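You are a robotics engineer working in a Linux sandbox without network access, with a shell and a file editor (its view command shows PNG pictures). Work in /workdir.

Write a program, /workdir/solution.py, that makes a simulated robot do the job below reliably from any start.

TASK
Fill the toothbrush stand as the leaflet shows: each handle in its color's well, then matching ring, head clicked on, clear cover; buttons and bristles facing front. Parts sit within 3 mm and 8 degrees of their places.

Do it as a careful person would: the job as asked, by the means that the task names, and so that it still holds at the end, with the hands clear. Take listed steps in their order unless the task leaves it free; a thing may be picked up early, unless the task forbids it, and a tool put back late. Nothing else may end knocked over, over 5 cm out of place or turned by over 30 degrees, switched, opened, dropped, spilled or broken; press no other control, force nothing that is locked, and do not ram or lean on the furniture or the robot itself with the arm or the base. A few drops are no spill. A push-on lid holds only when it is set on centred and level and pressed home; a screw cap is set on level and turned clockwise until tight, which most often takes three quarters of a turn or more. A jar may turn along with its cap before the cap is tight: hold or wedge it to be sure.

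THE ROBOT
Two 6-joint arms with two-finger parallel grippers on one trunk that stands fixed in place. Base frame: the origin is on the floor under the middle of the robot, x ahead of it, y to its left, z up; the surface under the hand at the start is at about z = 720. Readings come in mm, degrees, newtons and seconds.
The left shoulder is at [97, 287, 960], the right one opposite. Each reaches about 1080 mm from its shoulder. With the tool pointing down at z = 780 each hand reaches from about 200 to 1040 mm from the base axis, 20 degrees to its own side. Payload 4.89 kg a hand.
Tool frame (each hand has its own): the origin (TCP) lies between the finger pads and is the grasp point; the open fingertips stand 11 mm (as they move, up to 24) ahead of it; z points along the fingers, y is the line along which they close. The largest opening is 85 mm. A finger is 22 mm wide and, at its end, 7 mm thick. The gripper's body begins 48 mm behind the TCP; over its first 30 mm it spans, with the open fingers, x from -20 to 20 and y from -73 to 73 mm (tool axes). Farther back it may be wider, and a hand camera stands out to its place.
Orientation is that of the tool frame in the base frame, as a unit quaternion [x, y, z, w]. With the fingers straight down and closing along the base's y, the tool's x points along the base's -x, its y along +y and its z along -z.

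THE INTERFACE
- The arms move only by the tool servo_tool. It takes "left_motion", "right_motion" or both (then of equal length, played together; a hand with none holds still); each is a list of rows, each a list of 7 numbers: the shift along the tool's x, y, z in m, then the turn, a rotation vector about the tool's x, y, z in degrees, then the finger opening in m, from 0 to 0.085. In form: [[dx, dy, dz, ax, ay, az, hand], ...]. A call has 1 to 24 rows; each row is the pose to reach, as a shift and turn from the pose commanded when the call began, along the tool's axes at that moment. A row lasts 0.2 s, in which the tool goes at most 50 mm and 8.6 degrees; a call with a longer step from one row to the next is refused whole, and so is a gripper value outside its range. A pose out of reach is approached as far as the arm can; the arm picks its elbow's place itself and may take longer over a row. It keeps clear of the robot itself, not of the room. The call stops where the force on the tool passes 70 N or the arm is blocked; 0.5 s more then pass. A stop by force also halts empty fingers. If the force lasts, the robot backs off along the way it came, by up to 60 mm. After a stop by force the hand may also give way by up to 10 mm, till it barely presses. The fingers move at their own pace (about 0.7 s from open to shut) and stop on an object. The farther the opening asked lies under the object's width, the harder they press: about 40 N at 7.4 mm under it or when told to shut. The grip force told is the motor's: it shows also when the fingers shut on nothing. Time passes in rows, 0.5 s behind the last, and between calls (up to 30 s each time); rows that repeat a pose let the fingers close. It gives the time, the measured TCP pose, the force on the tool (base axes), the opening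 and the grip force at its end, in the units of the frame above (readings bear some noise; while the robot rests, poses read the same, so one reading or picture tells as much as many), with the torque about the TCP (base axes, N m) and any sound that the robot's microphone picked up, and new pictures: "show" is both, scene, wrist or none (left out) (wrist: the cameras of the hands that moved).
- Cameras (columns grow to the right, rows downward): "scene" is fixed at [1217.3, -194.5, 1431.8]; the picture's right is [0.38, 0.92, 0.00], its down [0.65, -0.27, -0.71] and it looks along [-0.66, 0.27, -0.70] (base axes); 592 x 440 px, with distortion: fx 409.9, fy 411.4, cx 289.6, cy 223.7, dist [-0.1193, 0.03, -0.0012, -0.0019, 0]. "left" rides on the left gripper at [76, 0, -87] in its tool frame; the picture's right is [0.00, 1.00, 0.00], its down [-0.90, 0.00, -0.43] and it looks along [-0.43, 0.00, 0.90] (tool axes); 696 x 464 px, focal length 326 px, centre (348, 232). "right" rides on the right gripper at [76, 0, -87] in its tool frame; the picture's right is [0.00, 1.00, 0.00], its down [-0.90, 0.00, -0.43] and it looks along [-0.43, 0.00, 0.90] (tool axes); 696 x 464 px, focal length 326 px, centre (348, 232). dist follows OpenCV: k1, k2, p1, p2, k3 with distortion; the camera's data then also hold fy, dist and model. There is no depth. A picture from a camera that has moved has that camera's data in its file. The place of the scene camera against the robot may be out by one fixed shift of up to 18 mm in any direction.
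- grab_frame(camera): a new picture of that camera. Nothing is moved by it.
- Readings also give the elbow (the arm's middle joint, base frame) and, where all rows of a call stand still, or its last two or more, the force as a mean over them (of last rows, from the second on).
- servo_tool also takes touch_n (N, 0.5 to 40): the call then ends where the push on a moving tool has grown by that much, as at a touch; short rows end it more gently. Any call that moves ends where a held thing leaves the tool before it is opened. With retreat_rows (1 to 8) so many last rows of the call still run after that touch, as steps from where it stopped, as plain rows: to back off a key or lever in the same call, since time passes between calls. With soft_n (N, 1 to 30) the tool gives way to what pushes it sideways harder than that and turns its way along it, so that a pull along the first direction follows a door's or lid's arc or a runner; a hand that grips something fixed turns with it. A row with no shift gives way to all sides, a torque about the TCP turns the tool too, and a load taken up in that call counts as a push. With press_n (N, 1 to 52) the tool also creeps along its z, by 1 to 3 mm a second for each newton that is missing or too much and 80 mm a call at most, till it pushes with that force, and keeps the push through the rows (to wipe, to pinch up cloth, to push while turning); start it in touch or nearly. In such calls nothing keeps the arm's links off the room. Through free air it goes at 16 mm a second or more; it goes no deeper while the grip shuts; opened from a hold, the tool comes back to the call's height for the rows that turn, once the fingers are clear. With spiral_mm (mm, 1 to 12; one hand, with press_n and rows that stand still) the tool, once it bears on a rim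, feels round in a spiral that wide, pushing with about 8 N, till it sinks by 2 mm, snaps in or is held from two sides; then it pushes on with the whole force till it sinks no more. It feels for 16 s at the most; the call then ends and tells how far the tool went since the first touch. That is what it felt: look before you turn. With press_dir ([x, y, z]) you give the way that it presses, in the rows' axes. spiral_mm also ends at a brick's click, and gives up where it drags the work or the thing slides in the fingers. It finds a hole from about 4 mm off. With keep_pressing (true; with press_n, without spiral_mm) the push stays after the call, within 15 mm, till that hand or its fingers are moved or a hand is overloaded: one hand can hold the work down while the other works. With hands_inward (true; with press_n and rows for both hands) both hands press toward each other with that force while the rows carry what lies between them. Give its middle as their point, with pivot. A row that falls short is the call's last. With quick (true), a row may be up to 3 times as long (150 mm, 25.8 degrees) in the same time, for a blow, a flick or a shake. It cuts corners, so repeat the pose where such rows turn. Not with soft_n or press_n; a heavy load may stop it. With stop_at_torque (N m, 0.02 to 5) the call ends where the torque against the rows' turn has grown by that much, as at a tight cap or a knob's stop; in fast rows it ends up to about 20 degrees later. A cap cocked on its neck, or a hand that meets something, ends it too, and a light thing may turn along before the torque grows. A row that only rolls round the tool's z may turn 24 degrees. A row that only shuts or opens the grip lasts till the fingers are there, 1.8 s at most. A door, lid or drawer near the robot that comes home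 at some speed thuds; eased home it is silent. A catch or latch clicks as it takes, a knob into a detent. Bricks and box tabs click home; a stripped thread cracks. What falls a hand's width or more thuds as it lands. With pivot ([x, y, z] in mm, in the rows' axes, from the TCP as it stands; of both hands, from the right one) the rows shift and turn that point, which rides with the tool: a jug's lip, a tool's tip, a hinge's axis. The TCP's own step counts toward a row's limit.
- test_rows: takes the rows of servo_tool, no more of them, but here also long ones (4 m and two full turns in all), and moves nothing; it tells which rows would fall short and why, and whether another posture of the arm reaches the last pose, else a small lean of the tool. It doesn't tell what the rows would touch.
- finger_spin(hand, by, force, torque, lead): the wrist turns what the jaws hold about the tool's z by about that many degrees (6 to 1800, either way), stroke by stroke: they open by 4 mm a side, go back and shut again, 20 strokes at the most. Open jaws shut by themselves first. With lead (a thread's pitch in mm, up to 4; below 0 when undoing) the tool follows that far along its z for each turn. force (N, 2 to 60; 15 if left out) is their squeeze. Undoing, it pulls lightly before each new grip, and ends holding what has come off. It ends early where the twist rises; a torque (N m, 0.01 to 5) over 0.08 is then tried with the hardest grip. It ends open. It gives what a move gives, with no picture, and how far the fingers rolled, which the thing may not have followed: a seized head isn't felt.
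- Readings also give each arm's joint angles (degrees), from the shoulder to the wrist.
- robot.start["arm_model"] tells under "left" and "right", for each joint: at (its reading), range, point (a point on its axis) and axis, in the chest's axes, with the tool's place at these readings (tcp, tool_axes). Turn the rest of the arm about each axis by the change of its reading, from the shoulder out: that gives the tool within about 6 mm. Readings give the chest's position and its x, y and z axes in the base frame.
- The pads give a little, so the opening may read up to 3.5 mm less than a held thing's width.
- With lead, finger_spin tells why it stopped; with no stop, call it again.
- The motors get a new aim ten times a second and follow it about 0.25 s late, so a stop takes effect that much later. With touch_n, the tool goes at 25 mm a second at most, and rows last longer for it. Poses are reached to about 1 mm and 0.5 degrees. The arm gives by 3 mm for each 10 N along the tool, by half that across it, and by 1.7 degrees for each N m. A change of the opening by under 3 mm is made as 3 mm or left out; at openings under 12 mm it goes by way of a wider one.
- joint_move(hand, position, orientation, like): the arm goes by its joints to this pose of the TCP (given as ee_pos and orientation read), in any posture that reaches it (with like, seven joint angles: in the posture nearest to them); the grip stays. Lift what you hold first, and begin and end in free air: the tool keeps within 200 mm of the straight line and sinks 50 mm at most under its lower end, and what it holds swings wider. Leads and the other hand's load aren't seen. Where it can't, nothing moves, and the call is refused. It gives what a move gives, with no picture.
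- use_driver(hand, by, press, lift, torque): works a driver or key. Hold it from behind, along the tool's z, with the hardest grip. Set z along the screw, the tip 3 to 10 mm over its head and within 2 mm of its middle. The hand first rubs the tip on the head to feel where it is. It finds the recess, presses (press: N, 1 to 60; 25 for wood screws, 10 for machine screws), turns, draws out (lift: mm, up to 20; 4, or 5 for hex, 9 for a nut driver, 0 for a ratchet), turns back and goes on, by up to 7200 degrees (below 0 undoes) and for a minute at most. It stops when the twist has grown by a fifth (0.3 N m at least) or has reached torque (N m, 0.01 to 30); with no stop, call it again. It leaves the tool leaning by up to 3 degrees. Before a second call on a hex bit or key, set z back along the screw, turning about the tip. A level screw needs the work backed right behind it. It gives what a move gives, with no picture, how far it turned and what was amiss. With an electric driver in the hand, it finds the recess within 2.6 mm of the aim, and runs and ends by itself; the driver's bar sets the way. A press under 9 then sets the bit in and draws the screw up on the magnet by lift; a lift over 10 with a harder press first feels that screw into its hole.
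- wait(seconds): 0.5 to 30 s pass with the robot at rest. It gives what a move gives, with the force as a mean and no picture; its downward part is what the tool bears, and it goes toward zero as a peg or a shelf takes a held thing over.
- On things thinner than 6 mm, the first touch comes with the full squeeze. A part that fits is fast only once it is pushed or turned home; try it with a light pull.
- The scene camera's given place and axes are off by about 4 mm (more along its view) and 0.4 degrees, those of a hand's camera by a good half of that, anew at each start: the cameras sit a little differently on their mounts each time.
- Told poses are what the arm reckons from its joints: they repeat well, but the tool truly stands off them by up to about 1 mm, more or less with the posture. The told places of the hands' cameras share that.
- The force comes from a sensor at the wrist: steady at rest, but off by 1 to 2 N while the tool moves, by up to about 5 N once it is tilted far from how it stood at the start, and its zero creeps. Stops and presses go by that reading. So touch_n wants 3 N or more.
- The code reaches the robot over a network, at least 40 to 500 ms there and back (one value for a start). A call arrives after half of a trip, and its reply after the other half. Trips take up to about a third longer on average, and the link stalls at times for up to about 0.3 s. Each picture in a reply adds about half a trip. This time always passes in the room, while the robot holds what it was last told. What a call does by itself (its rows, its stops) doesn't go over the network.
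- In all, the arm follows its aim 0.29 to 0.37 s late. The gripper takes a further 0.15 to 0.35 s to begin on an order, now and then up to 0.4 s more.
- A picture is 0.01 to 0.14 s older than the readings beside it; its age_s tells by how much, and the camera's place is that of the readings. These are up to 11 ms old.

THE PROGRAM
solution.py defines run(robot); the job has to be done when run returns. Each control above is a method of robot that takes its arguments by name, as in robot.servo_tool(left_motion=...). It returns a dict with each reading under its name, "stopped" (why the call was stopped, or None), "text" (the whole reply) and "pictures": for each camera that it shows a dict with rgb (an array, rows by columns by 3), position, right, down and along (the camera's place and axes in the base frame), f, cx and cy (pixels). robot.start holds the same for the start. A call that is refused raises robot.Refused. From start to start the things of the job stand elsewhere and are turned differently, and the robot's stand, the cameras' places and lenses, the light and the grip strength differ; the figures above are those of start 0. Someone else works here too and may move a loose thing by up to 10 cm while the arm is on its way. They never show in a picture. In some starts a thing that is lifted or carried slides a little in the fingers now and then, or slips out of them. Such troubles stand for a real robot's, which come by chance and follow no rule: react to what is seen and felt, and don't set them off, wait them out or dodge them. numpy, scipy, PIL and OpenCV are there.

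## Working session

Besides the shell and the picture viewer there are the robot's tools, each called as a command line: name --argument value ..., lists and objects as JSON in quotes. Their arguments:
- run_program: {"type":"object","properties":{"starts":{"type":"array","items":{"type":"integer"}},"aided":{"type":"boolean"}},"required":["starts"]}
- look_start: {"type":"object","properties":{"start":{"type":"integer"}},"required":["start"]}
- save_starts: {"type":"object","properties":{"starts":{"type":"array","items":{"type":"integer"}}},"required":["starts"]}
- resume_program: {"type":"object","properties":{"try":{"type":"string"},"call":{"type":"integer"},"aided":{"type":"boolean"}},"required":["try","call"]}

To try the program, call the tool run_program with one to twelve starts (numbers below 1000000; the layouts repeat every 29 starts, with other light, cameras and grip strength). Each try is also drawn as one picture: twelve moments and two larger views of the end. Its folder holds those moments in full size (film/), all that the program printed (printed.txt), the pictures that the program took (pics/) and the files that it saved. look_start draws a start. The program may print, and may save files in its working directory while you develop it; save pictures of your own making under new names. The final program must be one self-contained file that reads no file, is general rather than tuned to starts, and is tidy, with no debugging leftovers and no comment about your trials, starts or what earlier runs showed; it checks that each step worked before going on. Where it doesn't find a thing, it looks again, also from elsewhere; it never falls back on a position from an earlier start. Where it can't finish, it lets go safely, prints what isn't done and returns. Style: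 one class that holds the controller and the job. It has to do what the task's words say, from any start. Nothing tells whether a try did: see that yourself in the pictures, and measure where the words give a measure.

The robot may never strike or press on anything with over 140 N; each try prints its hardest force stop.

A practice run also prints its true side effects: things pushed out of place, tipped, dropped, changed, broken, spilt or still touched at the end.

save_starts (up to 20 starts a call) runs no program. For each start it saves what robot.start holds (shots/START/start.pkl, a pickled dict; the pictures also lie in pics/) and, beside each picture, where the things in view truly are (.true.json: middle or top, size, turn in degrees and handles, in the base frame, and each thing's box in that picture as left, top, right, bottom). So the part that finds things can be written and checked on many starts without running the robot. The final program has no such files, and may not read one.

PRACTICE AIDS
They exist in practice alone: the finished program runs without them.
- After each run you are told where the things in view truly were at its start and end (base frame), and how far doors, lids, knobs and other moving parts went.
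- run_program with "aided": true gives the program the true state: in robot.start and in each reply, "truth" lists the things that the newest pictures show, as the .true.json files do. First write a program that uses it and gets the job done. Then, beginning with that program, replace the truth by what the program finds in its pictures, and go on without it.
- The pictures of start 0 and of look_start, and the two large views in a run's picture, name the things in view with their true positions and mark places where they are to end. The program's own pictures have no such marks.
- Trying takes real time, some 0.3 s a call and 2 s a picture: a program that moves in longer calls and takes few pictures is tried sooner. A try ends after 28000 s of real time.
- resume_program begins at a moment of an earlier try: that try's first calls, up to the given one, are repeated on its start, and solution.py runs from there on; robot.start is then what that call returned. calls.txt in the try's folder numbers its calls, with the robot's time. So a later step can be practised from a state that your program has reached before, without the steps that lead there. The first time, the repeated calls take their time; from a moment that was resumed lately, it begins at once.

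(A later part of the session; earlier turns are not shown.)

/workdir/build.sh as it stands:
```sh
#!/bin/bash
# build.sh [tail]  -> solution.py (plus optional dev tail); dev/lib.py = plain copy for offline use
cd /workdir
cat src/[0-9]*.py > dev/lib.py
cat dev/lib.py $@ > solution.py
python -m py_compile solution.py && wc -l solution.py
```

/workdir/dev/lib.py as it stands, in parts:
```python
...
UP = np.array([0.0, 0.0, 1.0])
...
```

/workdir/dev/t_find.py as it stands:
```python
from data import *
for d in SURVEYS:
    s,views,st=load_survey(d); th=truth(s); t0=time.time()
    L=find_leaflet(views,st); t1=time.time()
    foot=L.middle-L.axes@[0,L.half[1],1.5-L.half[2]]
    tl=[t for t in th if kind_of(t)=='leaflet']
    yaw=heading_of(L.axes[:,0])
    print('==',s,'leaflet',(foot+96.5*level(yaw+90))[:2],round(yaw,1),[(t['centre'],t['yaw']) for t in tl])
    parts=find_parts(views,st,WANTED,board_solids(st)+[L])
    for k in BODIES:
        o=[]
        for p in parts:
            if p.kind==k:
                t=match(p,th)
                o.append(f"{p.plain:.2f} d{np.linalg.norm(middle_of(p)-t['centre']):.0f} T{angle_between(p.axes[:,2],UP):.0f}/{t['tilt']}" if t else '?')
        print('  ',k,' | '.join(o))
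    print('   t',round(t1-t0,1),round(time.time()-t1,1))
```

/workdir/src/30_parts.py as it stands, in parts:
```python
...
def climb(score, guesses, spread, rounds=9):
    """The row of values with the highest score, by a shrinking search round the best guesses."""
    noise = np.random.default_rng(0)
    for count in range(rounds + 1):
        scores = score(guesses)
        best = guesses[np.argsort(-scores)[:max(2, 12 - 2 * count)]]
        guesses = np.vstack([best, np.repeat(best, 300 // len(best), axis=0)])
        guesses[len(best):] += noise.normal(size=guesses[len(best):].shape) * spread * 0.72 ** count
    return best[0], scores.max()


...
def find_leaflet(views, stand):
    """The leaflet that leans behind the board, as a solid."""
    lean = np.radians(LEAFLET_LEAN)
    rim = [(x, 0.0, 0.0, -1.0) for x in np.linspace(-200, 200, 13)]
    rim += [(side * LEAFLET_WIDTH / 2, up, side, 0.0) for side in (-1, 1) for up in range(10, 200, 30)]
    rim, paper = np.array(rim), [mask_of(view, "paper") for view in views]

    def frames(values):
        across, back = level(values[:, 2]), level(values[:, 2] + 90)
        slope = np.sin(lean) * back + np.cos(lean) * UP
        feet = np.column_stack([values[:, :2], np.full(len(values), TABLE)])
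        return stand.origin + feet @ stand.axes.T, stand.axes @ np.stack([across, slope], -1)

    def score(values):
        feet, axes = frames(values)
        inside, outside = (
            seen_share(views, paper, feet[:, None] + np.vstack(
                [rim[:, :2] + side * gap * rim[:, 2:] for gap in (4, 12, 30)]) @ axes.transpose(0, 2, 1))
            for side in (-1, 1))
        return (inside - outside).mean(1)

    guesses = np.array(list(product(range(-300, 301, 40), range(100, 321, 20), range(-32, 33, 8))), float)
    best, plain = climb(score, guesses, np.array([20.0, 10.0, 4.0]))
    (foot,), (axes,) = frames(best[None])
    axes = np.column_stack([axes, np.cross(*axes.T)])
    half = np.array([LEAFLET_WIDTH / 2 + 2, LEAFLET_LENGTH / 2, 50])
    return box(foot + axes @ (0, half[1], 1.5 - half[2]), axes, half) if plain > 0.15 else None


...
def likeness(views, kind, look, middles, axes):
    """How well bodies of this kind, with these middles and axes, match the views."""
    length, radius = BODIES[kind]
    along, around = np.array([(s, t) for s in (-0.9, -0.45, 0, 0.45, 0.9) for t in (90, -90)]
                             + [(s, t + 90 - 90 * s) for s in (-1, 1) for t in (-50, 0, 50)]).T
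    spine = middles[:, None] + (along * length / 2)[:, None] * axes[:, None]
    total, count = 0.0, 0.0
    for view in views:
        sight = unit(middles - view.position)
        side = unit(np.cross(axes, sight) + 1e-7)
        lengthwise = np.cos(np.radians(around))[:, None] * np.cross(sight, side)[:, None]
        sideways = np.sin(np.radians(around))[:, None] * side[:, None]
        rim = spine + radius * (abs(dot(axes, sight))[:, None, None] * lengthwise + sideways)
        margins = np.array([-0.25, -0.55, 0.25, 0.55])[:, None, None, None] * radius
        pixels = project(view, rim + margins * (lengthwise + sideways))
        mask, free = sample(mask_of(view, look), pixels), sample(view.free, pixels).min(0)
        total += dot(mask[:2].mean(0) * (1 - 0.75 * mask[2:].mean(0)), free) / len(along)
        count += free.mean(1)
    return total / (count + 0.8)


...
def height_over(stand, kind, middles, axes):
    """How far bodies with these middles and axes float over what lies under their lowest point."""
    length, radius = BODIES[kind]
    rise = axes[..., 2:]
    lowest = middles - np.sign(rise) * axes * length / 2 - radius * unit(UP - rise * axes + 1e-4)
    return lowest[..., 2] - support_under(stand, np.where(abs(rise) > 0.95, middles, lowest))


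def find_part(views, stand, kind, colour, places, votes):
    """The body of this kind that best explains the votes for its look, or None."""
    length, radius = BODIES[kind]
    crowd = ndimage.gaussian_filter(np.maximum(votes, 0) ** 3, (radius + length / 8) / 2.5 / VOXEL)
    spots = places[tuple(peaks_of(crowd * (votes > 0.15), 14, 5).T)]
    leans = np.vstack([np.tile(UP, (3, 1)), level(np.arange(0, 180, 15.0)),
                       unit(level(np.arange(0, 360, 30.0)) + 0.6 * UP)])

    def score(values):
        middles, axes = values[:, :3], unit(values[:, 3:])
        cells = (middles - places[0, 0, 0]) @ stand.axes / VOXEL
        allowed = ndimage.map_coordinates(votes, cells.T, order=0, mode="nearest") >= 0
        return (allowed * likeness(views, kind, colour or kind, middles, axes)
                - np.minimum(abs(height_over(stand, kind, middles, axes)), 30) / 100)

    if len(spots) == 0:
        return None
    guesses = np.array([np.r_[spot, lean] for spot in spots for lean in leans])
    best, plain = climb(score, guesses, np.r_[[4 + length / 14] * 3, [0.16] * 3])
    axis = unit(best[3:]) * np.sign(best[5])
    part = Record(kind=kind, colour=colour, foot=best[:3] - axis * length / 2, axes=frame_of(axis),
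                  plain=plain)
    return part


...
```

```bash
cd /workdir; python - <<'EOF'
s=open('src/30_parts.py').read()
s=s.replace("LEAFLET_LENGTH / 2, 50])","LEAFLET_LENGTH / 2, 95])")
s=s.replace("np.array([-0.25, -0.55, 0.25, 0.55])[:, None, None, None] * radius","np.array([-1.8, -3.8, 2.5, 6.0])[:, None, None, None]")
s=s.replace("(votes > 0.15), 14, 5)","(votes > 0.15), 40, 4)")
s=s.replace("leans = np.vstack([np.tile(UP, (3, 1)), level","leans = np.vstack([UP, level")
s=s.replace('''    best, plain = climb(score, guesses, np.r_[[4 + length / 14] * 3, [0.16] * 3])''','''    guesses[:, 2] -= height_over(stand, kind, guesses[:, :3], guesses[:, 3:])
    best, plain = climb(score, guesses, np.r_[[4 + length / 14] * 2, 3, [0.13] * 3])''')
s=s.replace("max(2, 12 - 2 * count)]]","max(2, 24 - 5 * count)]]").replace("300 // len(best)","480 // len(best)")
open('src/30_parts.py','w').write(s)
EOF
./build.sh; cd dev; python t_find.py | grep -v '^   t'
```

```text
814 solution.py
== 0 leaflet [620.57 351.95] 2.1 []
   handle 0.54 d2 T4/0 | 0.44 d2 T3/0 | 0.58 d0 T1/0 | 0.41 d2 T5/0
   ring 0.69 d2 T10/0 | 0.75 d1 T26/0 | 0.80 d2 T7/0 | 0.73 d2 T11/0
   head 0.79 d2 T1/0 | 0.79 d2 T2/0 | 0.77 d3 T2/0 | 0.76 d2 T2/0
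   cover 0.62 d2 T3/0 | 0.54 d2 T2/0 | 0.49 d1 T1/0 | 0.34 d36 T73/0
== 3 leaflet [644.59 210.23] -15.4 []
   handle 0.47 d2 T4/0 | 0.37 d1 T2/0 | 0.57 d1 T1/0 | 0.40 d3 T2/0
   ring 0.82 d3 T26/0 | 0.74 d3 T8/0 | 0.78 d3 T14/180 | 0.72 d4 T24/0
   head 0.78 d2 T1/0 | 0.73 d3 T1/0 | 0.72 d2 T2/0 | 0.73 d2 T2/0
   cover 0.69 d1 T1/0 | 0.60 d1 T2/0 | 0.49 d2 T1/0 | 0.39 d1 T2/0
== 5 leaflet [602.86 308.77] -2.0 []
   handle 0.51 d0 T4/0 | 0.36 d0 T3/0 | 0.56 d1 T1/0 | 0.39 d1 T1/0
   ring 0.86 d2 T14/180 | 0.86 d1 T1/0 | 0.79 d2 T52/53 | 0.74 d4 T20/0
   head 0.78 d3 T1/0 | 0.76 d1 T2/0 | 0.76 d2 T2/0 | 0.70 d1 T4/0
   cover 0.71 d1 T1/0 | 0.61 d2 T74/74 | 0.49 d2 T3/0 | 0.52 d1 T1/0
== 10 leaflet [681.29 282.24] 4.5 []
   handle 0.51 d2 T4/0 | 0.38 d2 T4/0 | 0.55 d0 T1/0 | 0.41 d4 T7/0
   ring 0.85 d2 T55/54 | 0.85 d2 T16/0 | 0.79 d3 T19/0 | 0.75 d1 T3/0
   head 0.79 d2 T1/0 | 0.74 d3 T1/0 | 0.72 d2 T2/0 | 0.71 d2 T2/0
   cover 0.79 d1 T1/0 | 0.52 d3 T90/90 | 0.51 d1 T90/90 | 0.45 d19 T63/90
== 12 leaflet [620.09 277.8 ] 8.4 []
   handle 0.53 d2 T4/0 | 0.39 d1 T3/0 | 0.55 d1 T2/0 | 0.41 d3 T2/0
   ring 0.79 d2 T13/0 | 0.84 d1 T48/42 | 0.77 d4 T47/0 | 0.71 d3 T19/0
   head 0.74 d1 T2/0 | 0.66 d0 T5/0 | 0.66 d2 T2/0 | 0.57 d2 T1/0
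   cover 0.77 d2 T1/0 | 0.75 d2 T1/0 | 0.70 d2 T1/0 | 0.61 d3 T66/70
== 14 leaflet [708.98 394.66] -0.8 []
   handle 0.55 d1 T0/0 | 0.41 d1 T3/0 | 0.58 d1 T0/0 | 0.39 d0 T1/0
   ring 0.82 d2 T9/0 | 0.84 d1 T2/0 | 0.83 d1 T5/0 | 0.72 d1 T4/0
   head 0.78 d3 T3/0 | 0.77 d3 T2/0 | 0.76 d2 T2/0 | 0.75 d3 T2/0
   cover 0.61 d2 T65/64 | 0.54 d17 T67/68 | 0.52 d2 T2/0 | 0.51 d2 T1/0
== 18 leaflet [820.58 253.27] -2.8 []
   handle 0.52 d1 T3/0 | 0.46 d2 T1/0 | 0.58 d2 T2/0 | 0.46 d3 T3/0
   ring 0.82 d2 T9/180 | 0.81 d2 T44/0 | 0.84 d1 T3/0 | 0.77 d2 T5/0
   head 0.80 d2 T1/0 | 0.75 d2 T2/0 | 0.76 d2 T2/0 | 0.75 d1 T3/0
   cover 0.63 d2 T87/86 | 0.67 d1 T72/71 | 0.52 d2 T90/90 | 0.49 d3 T0/0
== 19 leaflet [750.3  314.19] -3.5 []
   handle 0.48 d2 T3/0 | 0.38 d7 T15/0 | 0.53 d1 T2/0 | 0.37 d8 T13/0
   ring 0.70 d3 T1/0 | 0.71 d3 T28/0 | 0.79 d1 T47/53 | 0.74 d0 T59/47
   head 0.73 d2 T3/0 | 0.71 d2 T3/0 | 0.70 d2 T3/0 | 0.68 d2 T6/0
   cover 0.71 d1 T1/0 | 0.54 d9 T87/81 | 0.54 d22 T57/90 | 0.44 d1 T1/0
== 20 leaflet [642.47 280.5 ] 0.6 []
   handle 0.50 d2 T4/0 | 0.42 d1 T1/0 | 0.55 d1 T2/0 | 0.39 d5 T6/0
   ring 0.72 d5 T23/0 | 0.83 d1 T2/0 | 0.75 d3 T10/0 | 0.73 d1 T4/0
   head 0.77 d1 T1/0 | 0.74 d0 T2/0 | 0.75 d2 T2/0 | 0.73 d1 T2/0
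   cover 0.69 d2 T1/0 | 0.71 d1 T2/0 | 0.54 d2 T90/90 | 0.64 d1 T57/57
== 21 leaflet [659.53 309.32] -6.8 []
   handle 0.48 d3 T4/0 | 0.39 d3 T3/0 | 0.49 d2 T2/0 | 0.39 d2 T6/0
   ring 0.88 d2 T53/53 | 0.71 d2 T17/0 | 0.57 d3 T21/0 | 0.74 d2 T1/0
   head 0.78 d3 T1/0 | 0.73 d5 T2/0 | 0.74 d3 T2/0 | 0.71 d3 T2/0
   cover 0.65 d2 T2/0 | 0.58 d2 T1/0 | 0.43 d17 T87/90 | 0.47 d2 T1/0
== 25 leaflet [328.16 628.22] 54.9 []
   handle 0.53 d1 T4/0 | 0.46 d1 T2/0 | 0.57 d1 T0/0 | 0.42 d2 T2/0
   ring 0.78 d2 T7/0 | 0.84 d1 T1/0 | 0.83 d1 T3/0 | 0.75 d1 T4/0
   head 0.76 d3 T1/0 | 0.74 d3 T2/0 | 0.73 d3 T2/0 | 0.73 d2 T5/0
   cover 0.78 d2 T1/0 | 0.70 d1 T1/0 | 0.63 d2 T89/90 | 0.60 d1 T90/90
== 26 leaflet [603.65 304.77] 15.1 [([604.0, 306.0, 853.0], 15.0)]
   handle 0.50 d2 T4/0 | 0.36 d1 T4/0 | 0.55 d1 T1/0 | 0.39 d6 T9/0
   ring 0.84 d1 T3/0 | 0.84 d0 T1/0 | 0.79 d1 T41/49 | 0.73 d3 T17/0
   head 0.77 d2 T1/0 | 0.76 d1 T2/0 | 0.75 d3 T2/0 | 0.71 d1 T2/0
   cover 0.71 d2 T1/0 | 0.46 d145 T90/90 | 0.46 d6 T90/90 | 0.47 d158 T55/90
```

```bash
cd /workdir; ls; cat build.sh; wc -l src/*.py dev/*.py
```

```text
__pycache__
build.sh
crop.py
dev
mont.py
pics
runs
shots
solution.py
src
start0
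tab.py
#!/bin/bash
# build.sh [tail]  -> solution.py (plus optional dev tail); dev/lib.py = plain copy for offline use
cd /workdir
cat src/[0-9]*.py > dev/lib.py
cat dev/lib.py $@ > solution.py
python -m py_compile solution.py && wc -l solution.py
   52 src/00_head.py
  219 src/10_geom.py
  202 src/20_views.py
  148 src/30_parts.py
  193 src/50_class.py
   54 dev/base.py
   41 dev/data.py
   27 dev/geo.py
  814 dev/lib.py
    7 dev/t_cal.py
   34 dev/t_col.py
   17 dev/t_find.py
    7 dev/t_mask.py
   13 dev/t_stand.py
    8 dev/t_w.py
   16 dev/tail_survey.py
 1852 total
```

```bash
cd /workdir; cat src/00_head.py src/10_geom.py
```

```text
"""Fills the toothbrush stand: handles, name rings, brush heads and clear covers.

Lengths are in mm and angles in degrees. Every part is a body of revolution, given by the
middle of its foot, its axis (from foot to top) and, where it has one, its front.
"""
from itertools import product
from types import SimpleNamespace as Record

import cv2
import numpy as np
from scipy import ndimage
from scipy.optimize import least_squares
from scipy.spatial.transform import Rotation

UP = np.array([0.0, 0.0, 1.0])

# The robot: link lengths, and the least and greatest value of each joint that is used.
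UPPER_ARM, FOREARM, WRIST_OFFSET, WRIST_LINK, TOOL_LENGTH = 425.0, 392.2, 133.7, 100.0, 242.0
INWARD = {"right": 1.0, "left": -1.0}
JOINT_LOW = np.array([-110.0, -60.0, 14.0, -60.0, 18.0, -168.0])
JOINT_HIGH = np.array([110.0, 105.0, 156.0, 88.0, 162.0, 168.0])
CAMERA_PLACE = np.array([76.0, 0.0, -87.0])

# The stand and its board. Heights count from the stand's top, places from its middle.
ROUGH_TABLE = 720.0
MAT, TABLE, WELL_FLOOR = -34.0, -46.0, -28.0
COLOURS = ("pink", "blue", "yellow", "green")
WELL_X = dict(zip(COLOURS, (-93.0, -31.0, 31.0, 93.0)))
BAND_RADIUS = 22.3
BOARD_MIDDLE, BOARD_HALF = np.array([0.0, -65.0]), np.array([320.0, 135.0])
CUPS = [(x, 5.0) for x in (-275.0, -200.0, 200.0, 275.0)]
PEGS = [(x, -80.0) for x in (-240.0, -170.0, 170.0, 240.0)]
LEAFLET_WIDTH, LEAFLET_LENGTH, LEAFLET_LEAN = 420.0, 305.0, 30.0

# The parts as stacks of cylinders: from and to which height, and the radius.
SHAPES = {"handle": [(0, 115, 13.5), (115, 123, 5.5), (123, 141, 2.0)],
          "ring": [(0, 8, 10.25)],
          "head": [(0, 26, 6.85), (26, 50, 4.5), (50, 72, 7.5)],
          "cover": [(0, 86, 13.25)]}
# The length and radius of what shows each part's look, and the step of the search for it.
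BODIES = {"handle": (115.0, 13.5), "ring": (8.0, 10.25), "head": (72.0, 5.5), "cover": (86.0, 13.25)}
VOXEL = 6.0

# The colours' directions in the plane of log(red/green) and log(yellow/blue).
HUES = {"pink": -5.0, "blue": -127.0, "yellow": 88.0, "green": 174.0}
PLAIN_TONES = ((90, 90, 90), (255, 255, 255))

# Survey pictures: where the camera stands, what it looks at and which way it faces.
SURVEY = [((-380, -20), (-230, -20), 0), ((-190, -360), (-170, -150), 90),
          ((190, -360), (170, -150), 90), ((360, -60), (230, -20), 180),
          ((170, 200), (170, 60), -90), ((0, -30), (0, 20), 0), ((-190, 230), (-170, 60), -90)]
TRAVEL_GAP = 22.0

# ---------------------------------------------------------------- geometry

def unit(v):
    v = np.asarray(v, float)
    return v / np.maximum(np.linalg.norm(v, axis=-1, keepdims=True), 1e-9)


def dot(a, b):
    return np.sum(a * b, axis=-1)


def level(heading):
    """The horizontal unit vector with this heading."""
    a = np.radians(heading)
    return np.stack([np.cos(a), np.sin(a), np.zeros_like(a)], -1)


def heading_of(v):
    return np.degrees(np.arctan2(v[..., 1], v[..., 0]))


def wrap(angle):
    return (angle + 180.0) % 360.0 - 180.0


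def angle_between(a, b):
    return np.degrees(np.arccos(np.clip(dot(unit(a), unit(b)), -1, 1)))


def turn(vector):
    """The rotation matrix of a rotation vector."""
    return Rotation.from_rotvec(vector, degrees=True).as_matrix()


def turn_between(start, end):
    """The rotation vector from one orientation to another, in the axes of the first."""
    return Rotation.from_matrix(start.T @ end).as_rotvec(degrees=True)


def frame_of(axis, front=None):
    """Axes whose z is this axis and whose x lies toward front."""
    if front is None:
        front = np.array([1.0, 0.0, 0.0]) if abs(axis[2]) > 0.7 else UP
    side = unit(np.cross(axis, front))
    return np.stack([np.cross(side, axis), side, axis], -1)


def pointing(heading, tilt=0.0):
    """The tool pointing down, leant toward a heading, with its camera on the trailing side."""
    ahead, t = level(heading), np.radians(tilt)
    return frame_of(np.sin(t) * ahead - np.cos(t) * UP, -np.cos(t) * ahead - np.sin(t) * UP)


def rod(start, axis, length, radius):
    return Record(middle=start + axis * length / 2, axes=frame_of(axis),
                  half=np.array([radius, radius, length / 2]), round=True)


def box(middle, axes, half):
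    return Record(middle=np.asarray(middle, float), axes=axes, half=np.asarray(half, float),
                  round=False)


def distance_to(solid, points):
    local = np.abs((points - solid.middle) @ solid.axes)
    if solid.round:
        local = np.stack([np.hypot(local[..., 0], local[..., 1]), local[..., 2]], -1)
    over = local - solid.half[-local.shape[-1]:]
    return np.linalg.norm(np.maximum(over, 0), axis=-1) + np.minimum(over.max(-1), 0)


def least_gap(centres, radii, solids, enough):
    """For each set of balls, how far it stays from the solids, up to what is enough."""
    gaps = np.full(len(centres), float(enough))
    low = (centres - radii[:, None]).min(1) - enough
    high = (centres + radii[:, None]).max(1) + enough
    for solid in solids:
        extent = np.abs(solid.axes) @ solid.half
        near = ((low < solid.middle + extent) & (high > solid.middle - extent)).all(1)
        if near.any():
            gaps[near] = np.minimum(gaps[near], (distance_to(solid, centres[near]) - radii).min(1))
    return gaps


# ---------------------------------------------------------------- the robot's shape

def arm_chain(base, inward, joints):
    """Elbow, the three wrist points and the tool's pose for rows of joint values.

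    The values: the arm's heading, shoulder, elbow, the wrist's rise, its swing and its roll.
    """
    _, shoulder, bend, rise, swing, roll = np.radians(joints).T[..., None]
    ahead, left = level(joints[:, 0]), level(joints[:, 0] + 90)
    elbow = base + UPPER_ARM * (np.sin(shoulder) * ahead + np.cos(shoulder) * UP)
    first = elbow + FOREARM * (np.sin(shoulder + bend) * ahead + np.cos(shoulder + bend) * UP)
    second = first + inward * WRIST_OFFSET * left
    link = np.cos(rise) * ahead + np.sin(rise) * UP
    third = second + WRIST_LINK * link
    z = np.cos(swing) * left + np.sin(swing) * np.cross(left, link)
    x = -np.cos(roll) * link + np.sin(roll) * np.cross(z, link)
    return Record(elbow=elbow, first=first, second=second, third=third, left=left, link=link,
                  position=third + TOOL_LENGTH * z, axes=np.stack([x, np.cross(z, x), z], -1))


def arm_joints(base, inward, positions, axes):
    """Joint values for rows of tool poses; NaN where a pose is out of reach."""
    x, z = axes[..., 0], axes[..., 2]
    third = positions - TOOL_LENGTH * z - base
    with np.errstate(invalid="ignore"):
        out = np.hypot(third[:, 0], third[:, 1])
        heading = heading_of(third) - inward * np.degrees(np.arcsin(WRIST_OFFSET / out))
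        ahead, left = level(heading), level(heading + 90)
        link = unit(np.cross(z, left))
        first = third - WRIST_LINK * link
        far, high = dot(first, ahead), first[:, 2]
        bend = np.arccos((far ** 2 + high ** 2 - UPPER_ARM ** 2 - FOREARM ** 2)
                         / (2 * UPPER_ARM * FOREARM))
    shoulder = np.arctan2(far, high) - np.arctan2(FOREARM * np.sin(bend),
                                                  UPPER_ARM + FOREARM * np.cos(bend))
    rise = np.arctan2(link[:, 2], dot(link, ahead))
    swing = np.arccos(np.clip(dot(z, left), -1, 1))
    roll = np.arctan2(dot(x, np.cross(z, link)), -dot(x, link))
    return np.column_stack([heading, np.degrees([shoulder, bend, rise, swing, roll]).T])


def fingertip(opening):
    """How far the fingertips stand ahead of the TCP."""
    return np.sqrt(57.1 ** 2 - (opening / 2 - 4.9) ** 2) - 32.0


def hand_balls(opening, held=None):
    """The hand and what it holds as balls in the tool frame: x, y, z, radius, safety margin."""
    tip, pad = fingertip(opening), opening / 2
    swing = np.radians(41.2) - np.arcsin((pad - 4.9) / 57.1)
    knuckle = (30.6 + 31.5 * np.cos(swing) + 3.8 * np.sin(swing),
               -83.5 + 31.5 * np.sin(swing) - 3.8 * np.cos(swing))
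    links = [((pad + 1, tip - 1), (pad + 6, tip - 1), 2, (-10, -3.5, 3.5, 10), 1, 0.5),
             ((pad + 3.5, tip - 3.5), (pad + 3.5, tip - 34), 6, (-7.5, 0, 7.5), 3.5, 0.5),
             ((pad + 7, tip - 9), (pad + 7, tip - 36), 4, (-3, 3), 4.5, 0.5),
             ((pad + 9, tip - 44), (pad + 16, tip - 49), 2, (-7, 7), 7, 1.5),
             ((pad + 24.5, tip - 50), knuckle, 6, (-10.5, 0, 10.5), 6.5, 1.5),
             ((pad + 7.8, tip - 52), (12.7, -77), 3, (-13, 13), 6, 1.5),
             ((8, -65), (28, -80), 3, (0,), 14, 1.5),
             ((45, -80), (45, -80), 1, (0,), 13, 3),
             ((24, -112), (24, -112), 1, (-12, 12), 13, 4)]
    balls = [(x, side * y, z, radius, margin)
             for start, end, count, across, radius, margin in links
             for y, z in np.linspace(start, end, count) for x in across for side in (-1, 1)]
    balls += [(0, 0, z, 41, 4) for z in (-135, -170, -205)]
    balls += [(82, 0, -104, 23, 4), (50, 0, -116, 12, 4), (24, 0, -112, 14, 4),
              (-42, 0, -100, 25, 4)]
    for low, high, radius in SHAPES[held.kind] if held else ():
        balls += [(*held.foot + along * held.axes[:, 2], radius, 1)
                  for along in np.linspace(low + min(radius, 4), high - 4, int(high - low) // 9 + 1)]
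    return np.array(balls, float)


def arm_balls(chain, inward):
    """Centres and radii (with their margin) of balls along the forearm and the wrist."""
    z, inner = chain.axes[..., 2], inward * chain.left
    centres = [chain.elbow + t * (chain.first - chain.elbow) for t in np.linspace(0, 0.85, 7)]
    centres += [chain.first + s * inner for s in (-25, 25, 75)]
    centres += [chain.second + s * chain.link for s in (-25, 15, 55)]
    centres += [chain.third + s * z for s in (-25, 10)]
    return np.stack(centres, 1), np.array([75, 66, 60, 58, 58, 58, 58] + [57] * 8, float)



def in_range(joints):
    return ((joints > JOINT_LOW) & (joints < JOINT_HIGH)).all(-1)


def clearance(hand, joints, balls, solids, enough):
    """For rows of joint values, the gap that hand and arm keep; minus infinity out of range."""
    gaps = np.full(len(joints), -np.inf)
    usable = in_range(joints)
    if usable.any():
        chain = arm_chain(hand.base, hand.inward, joints[usable])
        centres = chain.position[:, None] + balls[:, :3] @ chain.axes.transpose(0, 2, 1)
        arm, thickness = arm_balls(chain, hand.inward)
        camera = chain.position + chain.axes @ (82, 0, -104)
        own = np.linalg.norm(arm[:, :10] - camera[:, None], axis=-1) - thickness[:10] - 30
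        gaps[usable] = np.minimum.reduce([
            least_gap(centres, balls[:, 3] + balls[:, 4], solids, enough),
            least_gap(arm, thickness, solids, enough), np.where(own.min(1) > 0, enough, -1)])
    return gaps


def joint_path(hand, corners):
    """Joint values along straight legs, so close that the tool goes half a row between them."""
    path = [corners[0][None]]
    for start, end in zip(corners, corners[1:]):
        chain = arm_chain(hand.base, hand.inward, np.linspace(start, end, 13))
        shift = np.linalg.norm(np.diff(chain.position, axis=0), axis=1).max()
        spin = max(np.linalg.norm(turn_between(a, b)) for a, b in zip(chain.axes, chain.axes[1:]))
        count = int(12 * max(shift / 18, spin / 3.5)) + 1
        path.append(np.linspace(start, end, count + 1)[1:])
    return np.vstack(path)


# ---------------------------------------------------------------- the things' shapes

def solids_of(part):
    axis = part.axes[:, 2]
    return [rod(part.foot + low * axis, axis, high - low, radius)
            for low, high, radius in SHAPES[part.kind]]


def board_solids(stand):
    """The table, the board, the stand, and the board's cups and pegs."""
    def place(x, y, z):
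        return stand.origin + stand.axes @ (x, y, z)

    return ([box(place(0, 0, TABLE - 50), stand.axes, (900, 900, 50)),
             box(place(*BOARD_MIDDLE, MAT - 20), stand.axes, (*BOARD_HALF, 20)),
             box(place(0, 0, -30), stand.axes, (134, 34, 30))]
            + [rod(place(x, y, MAT), UP, 16, 19.5) for x, y in CUPS]
            + [rod(place(x, y, MAT), UP, 12, 10.5) for x, y in PEGS])
```

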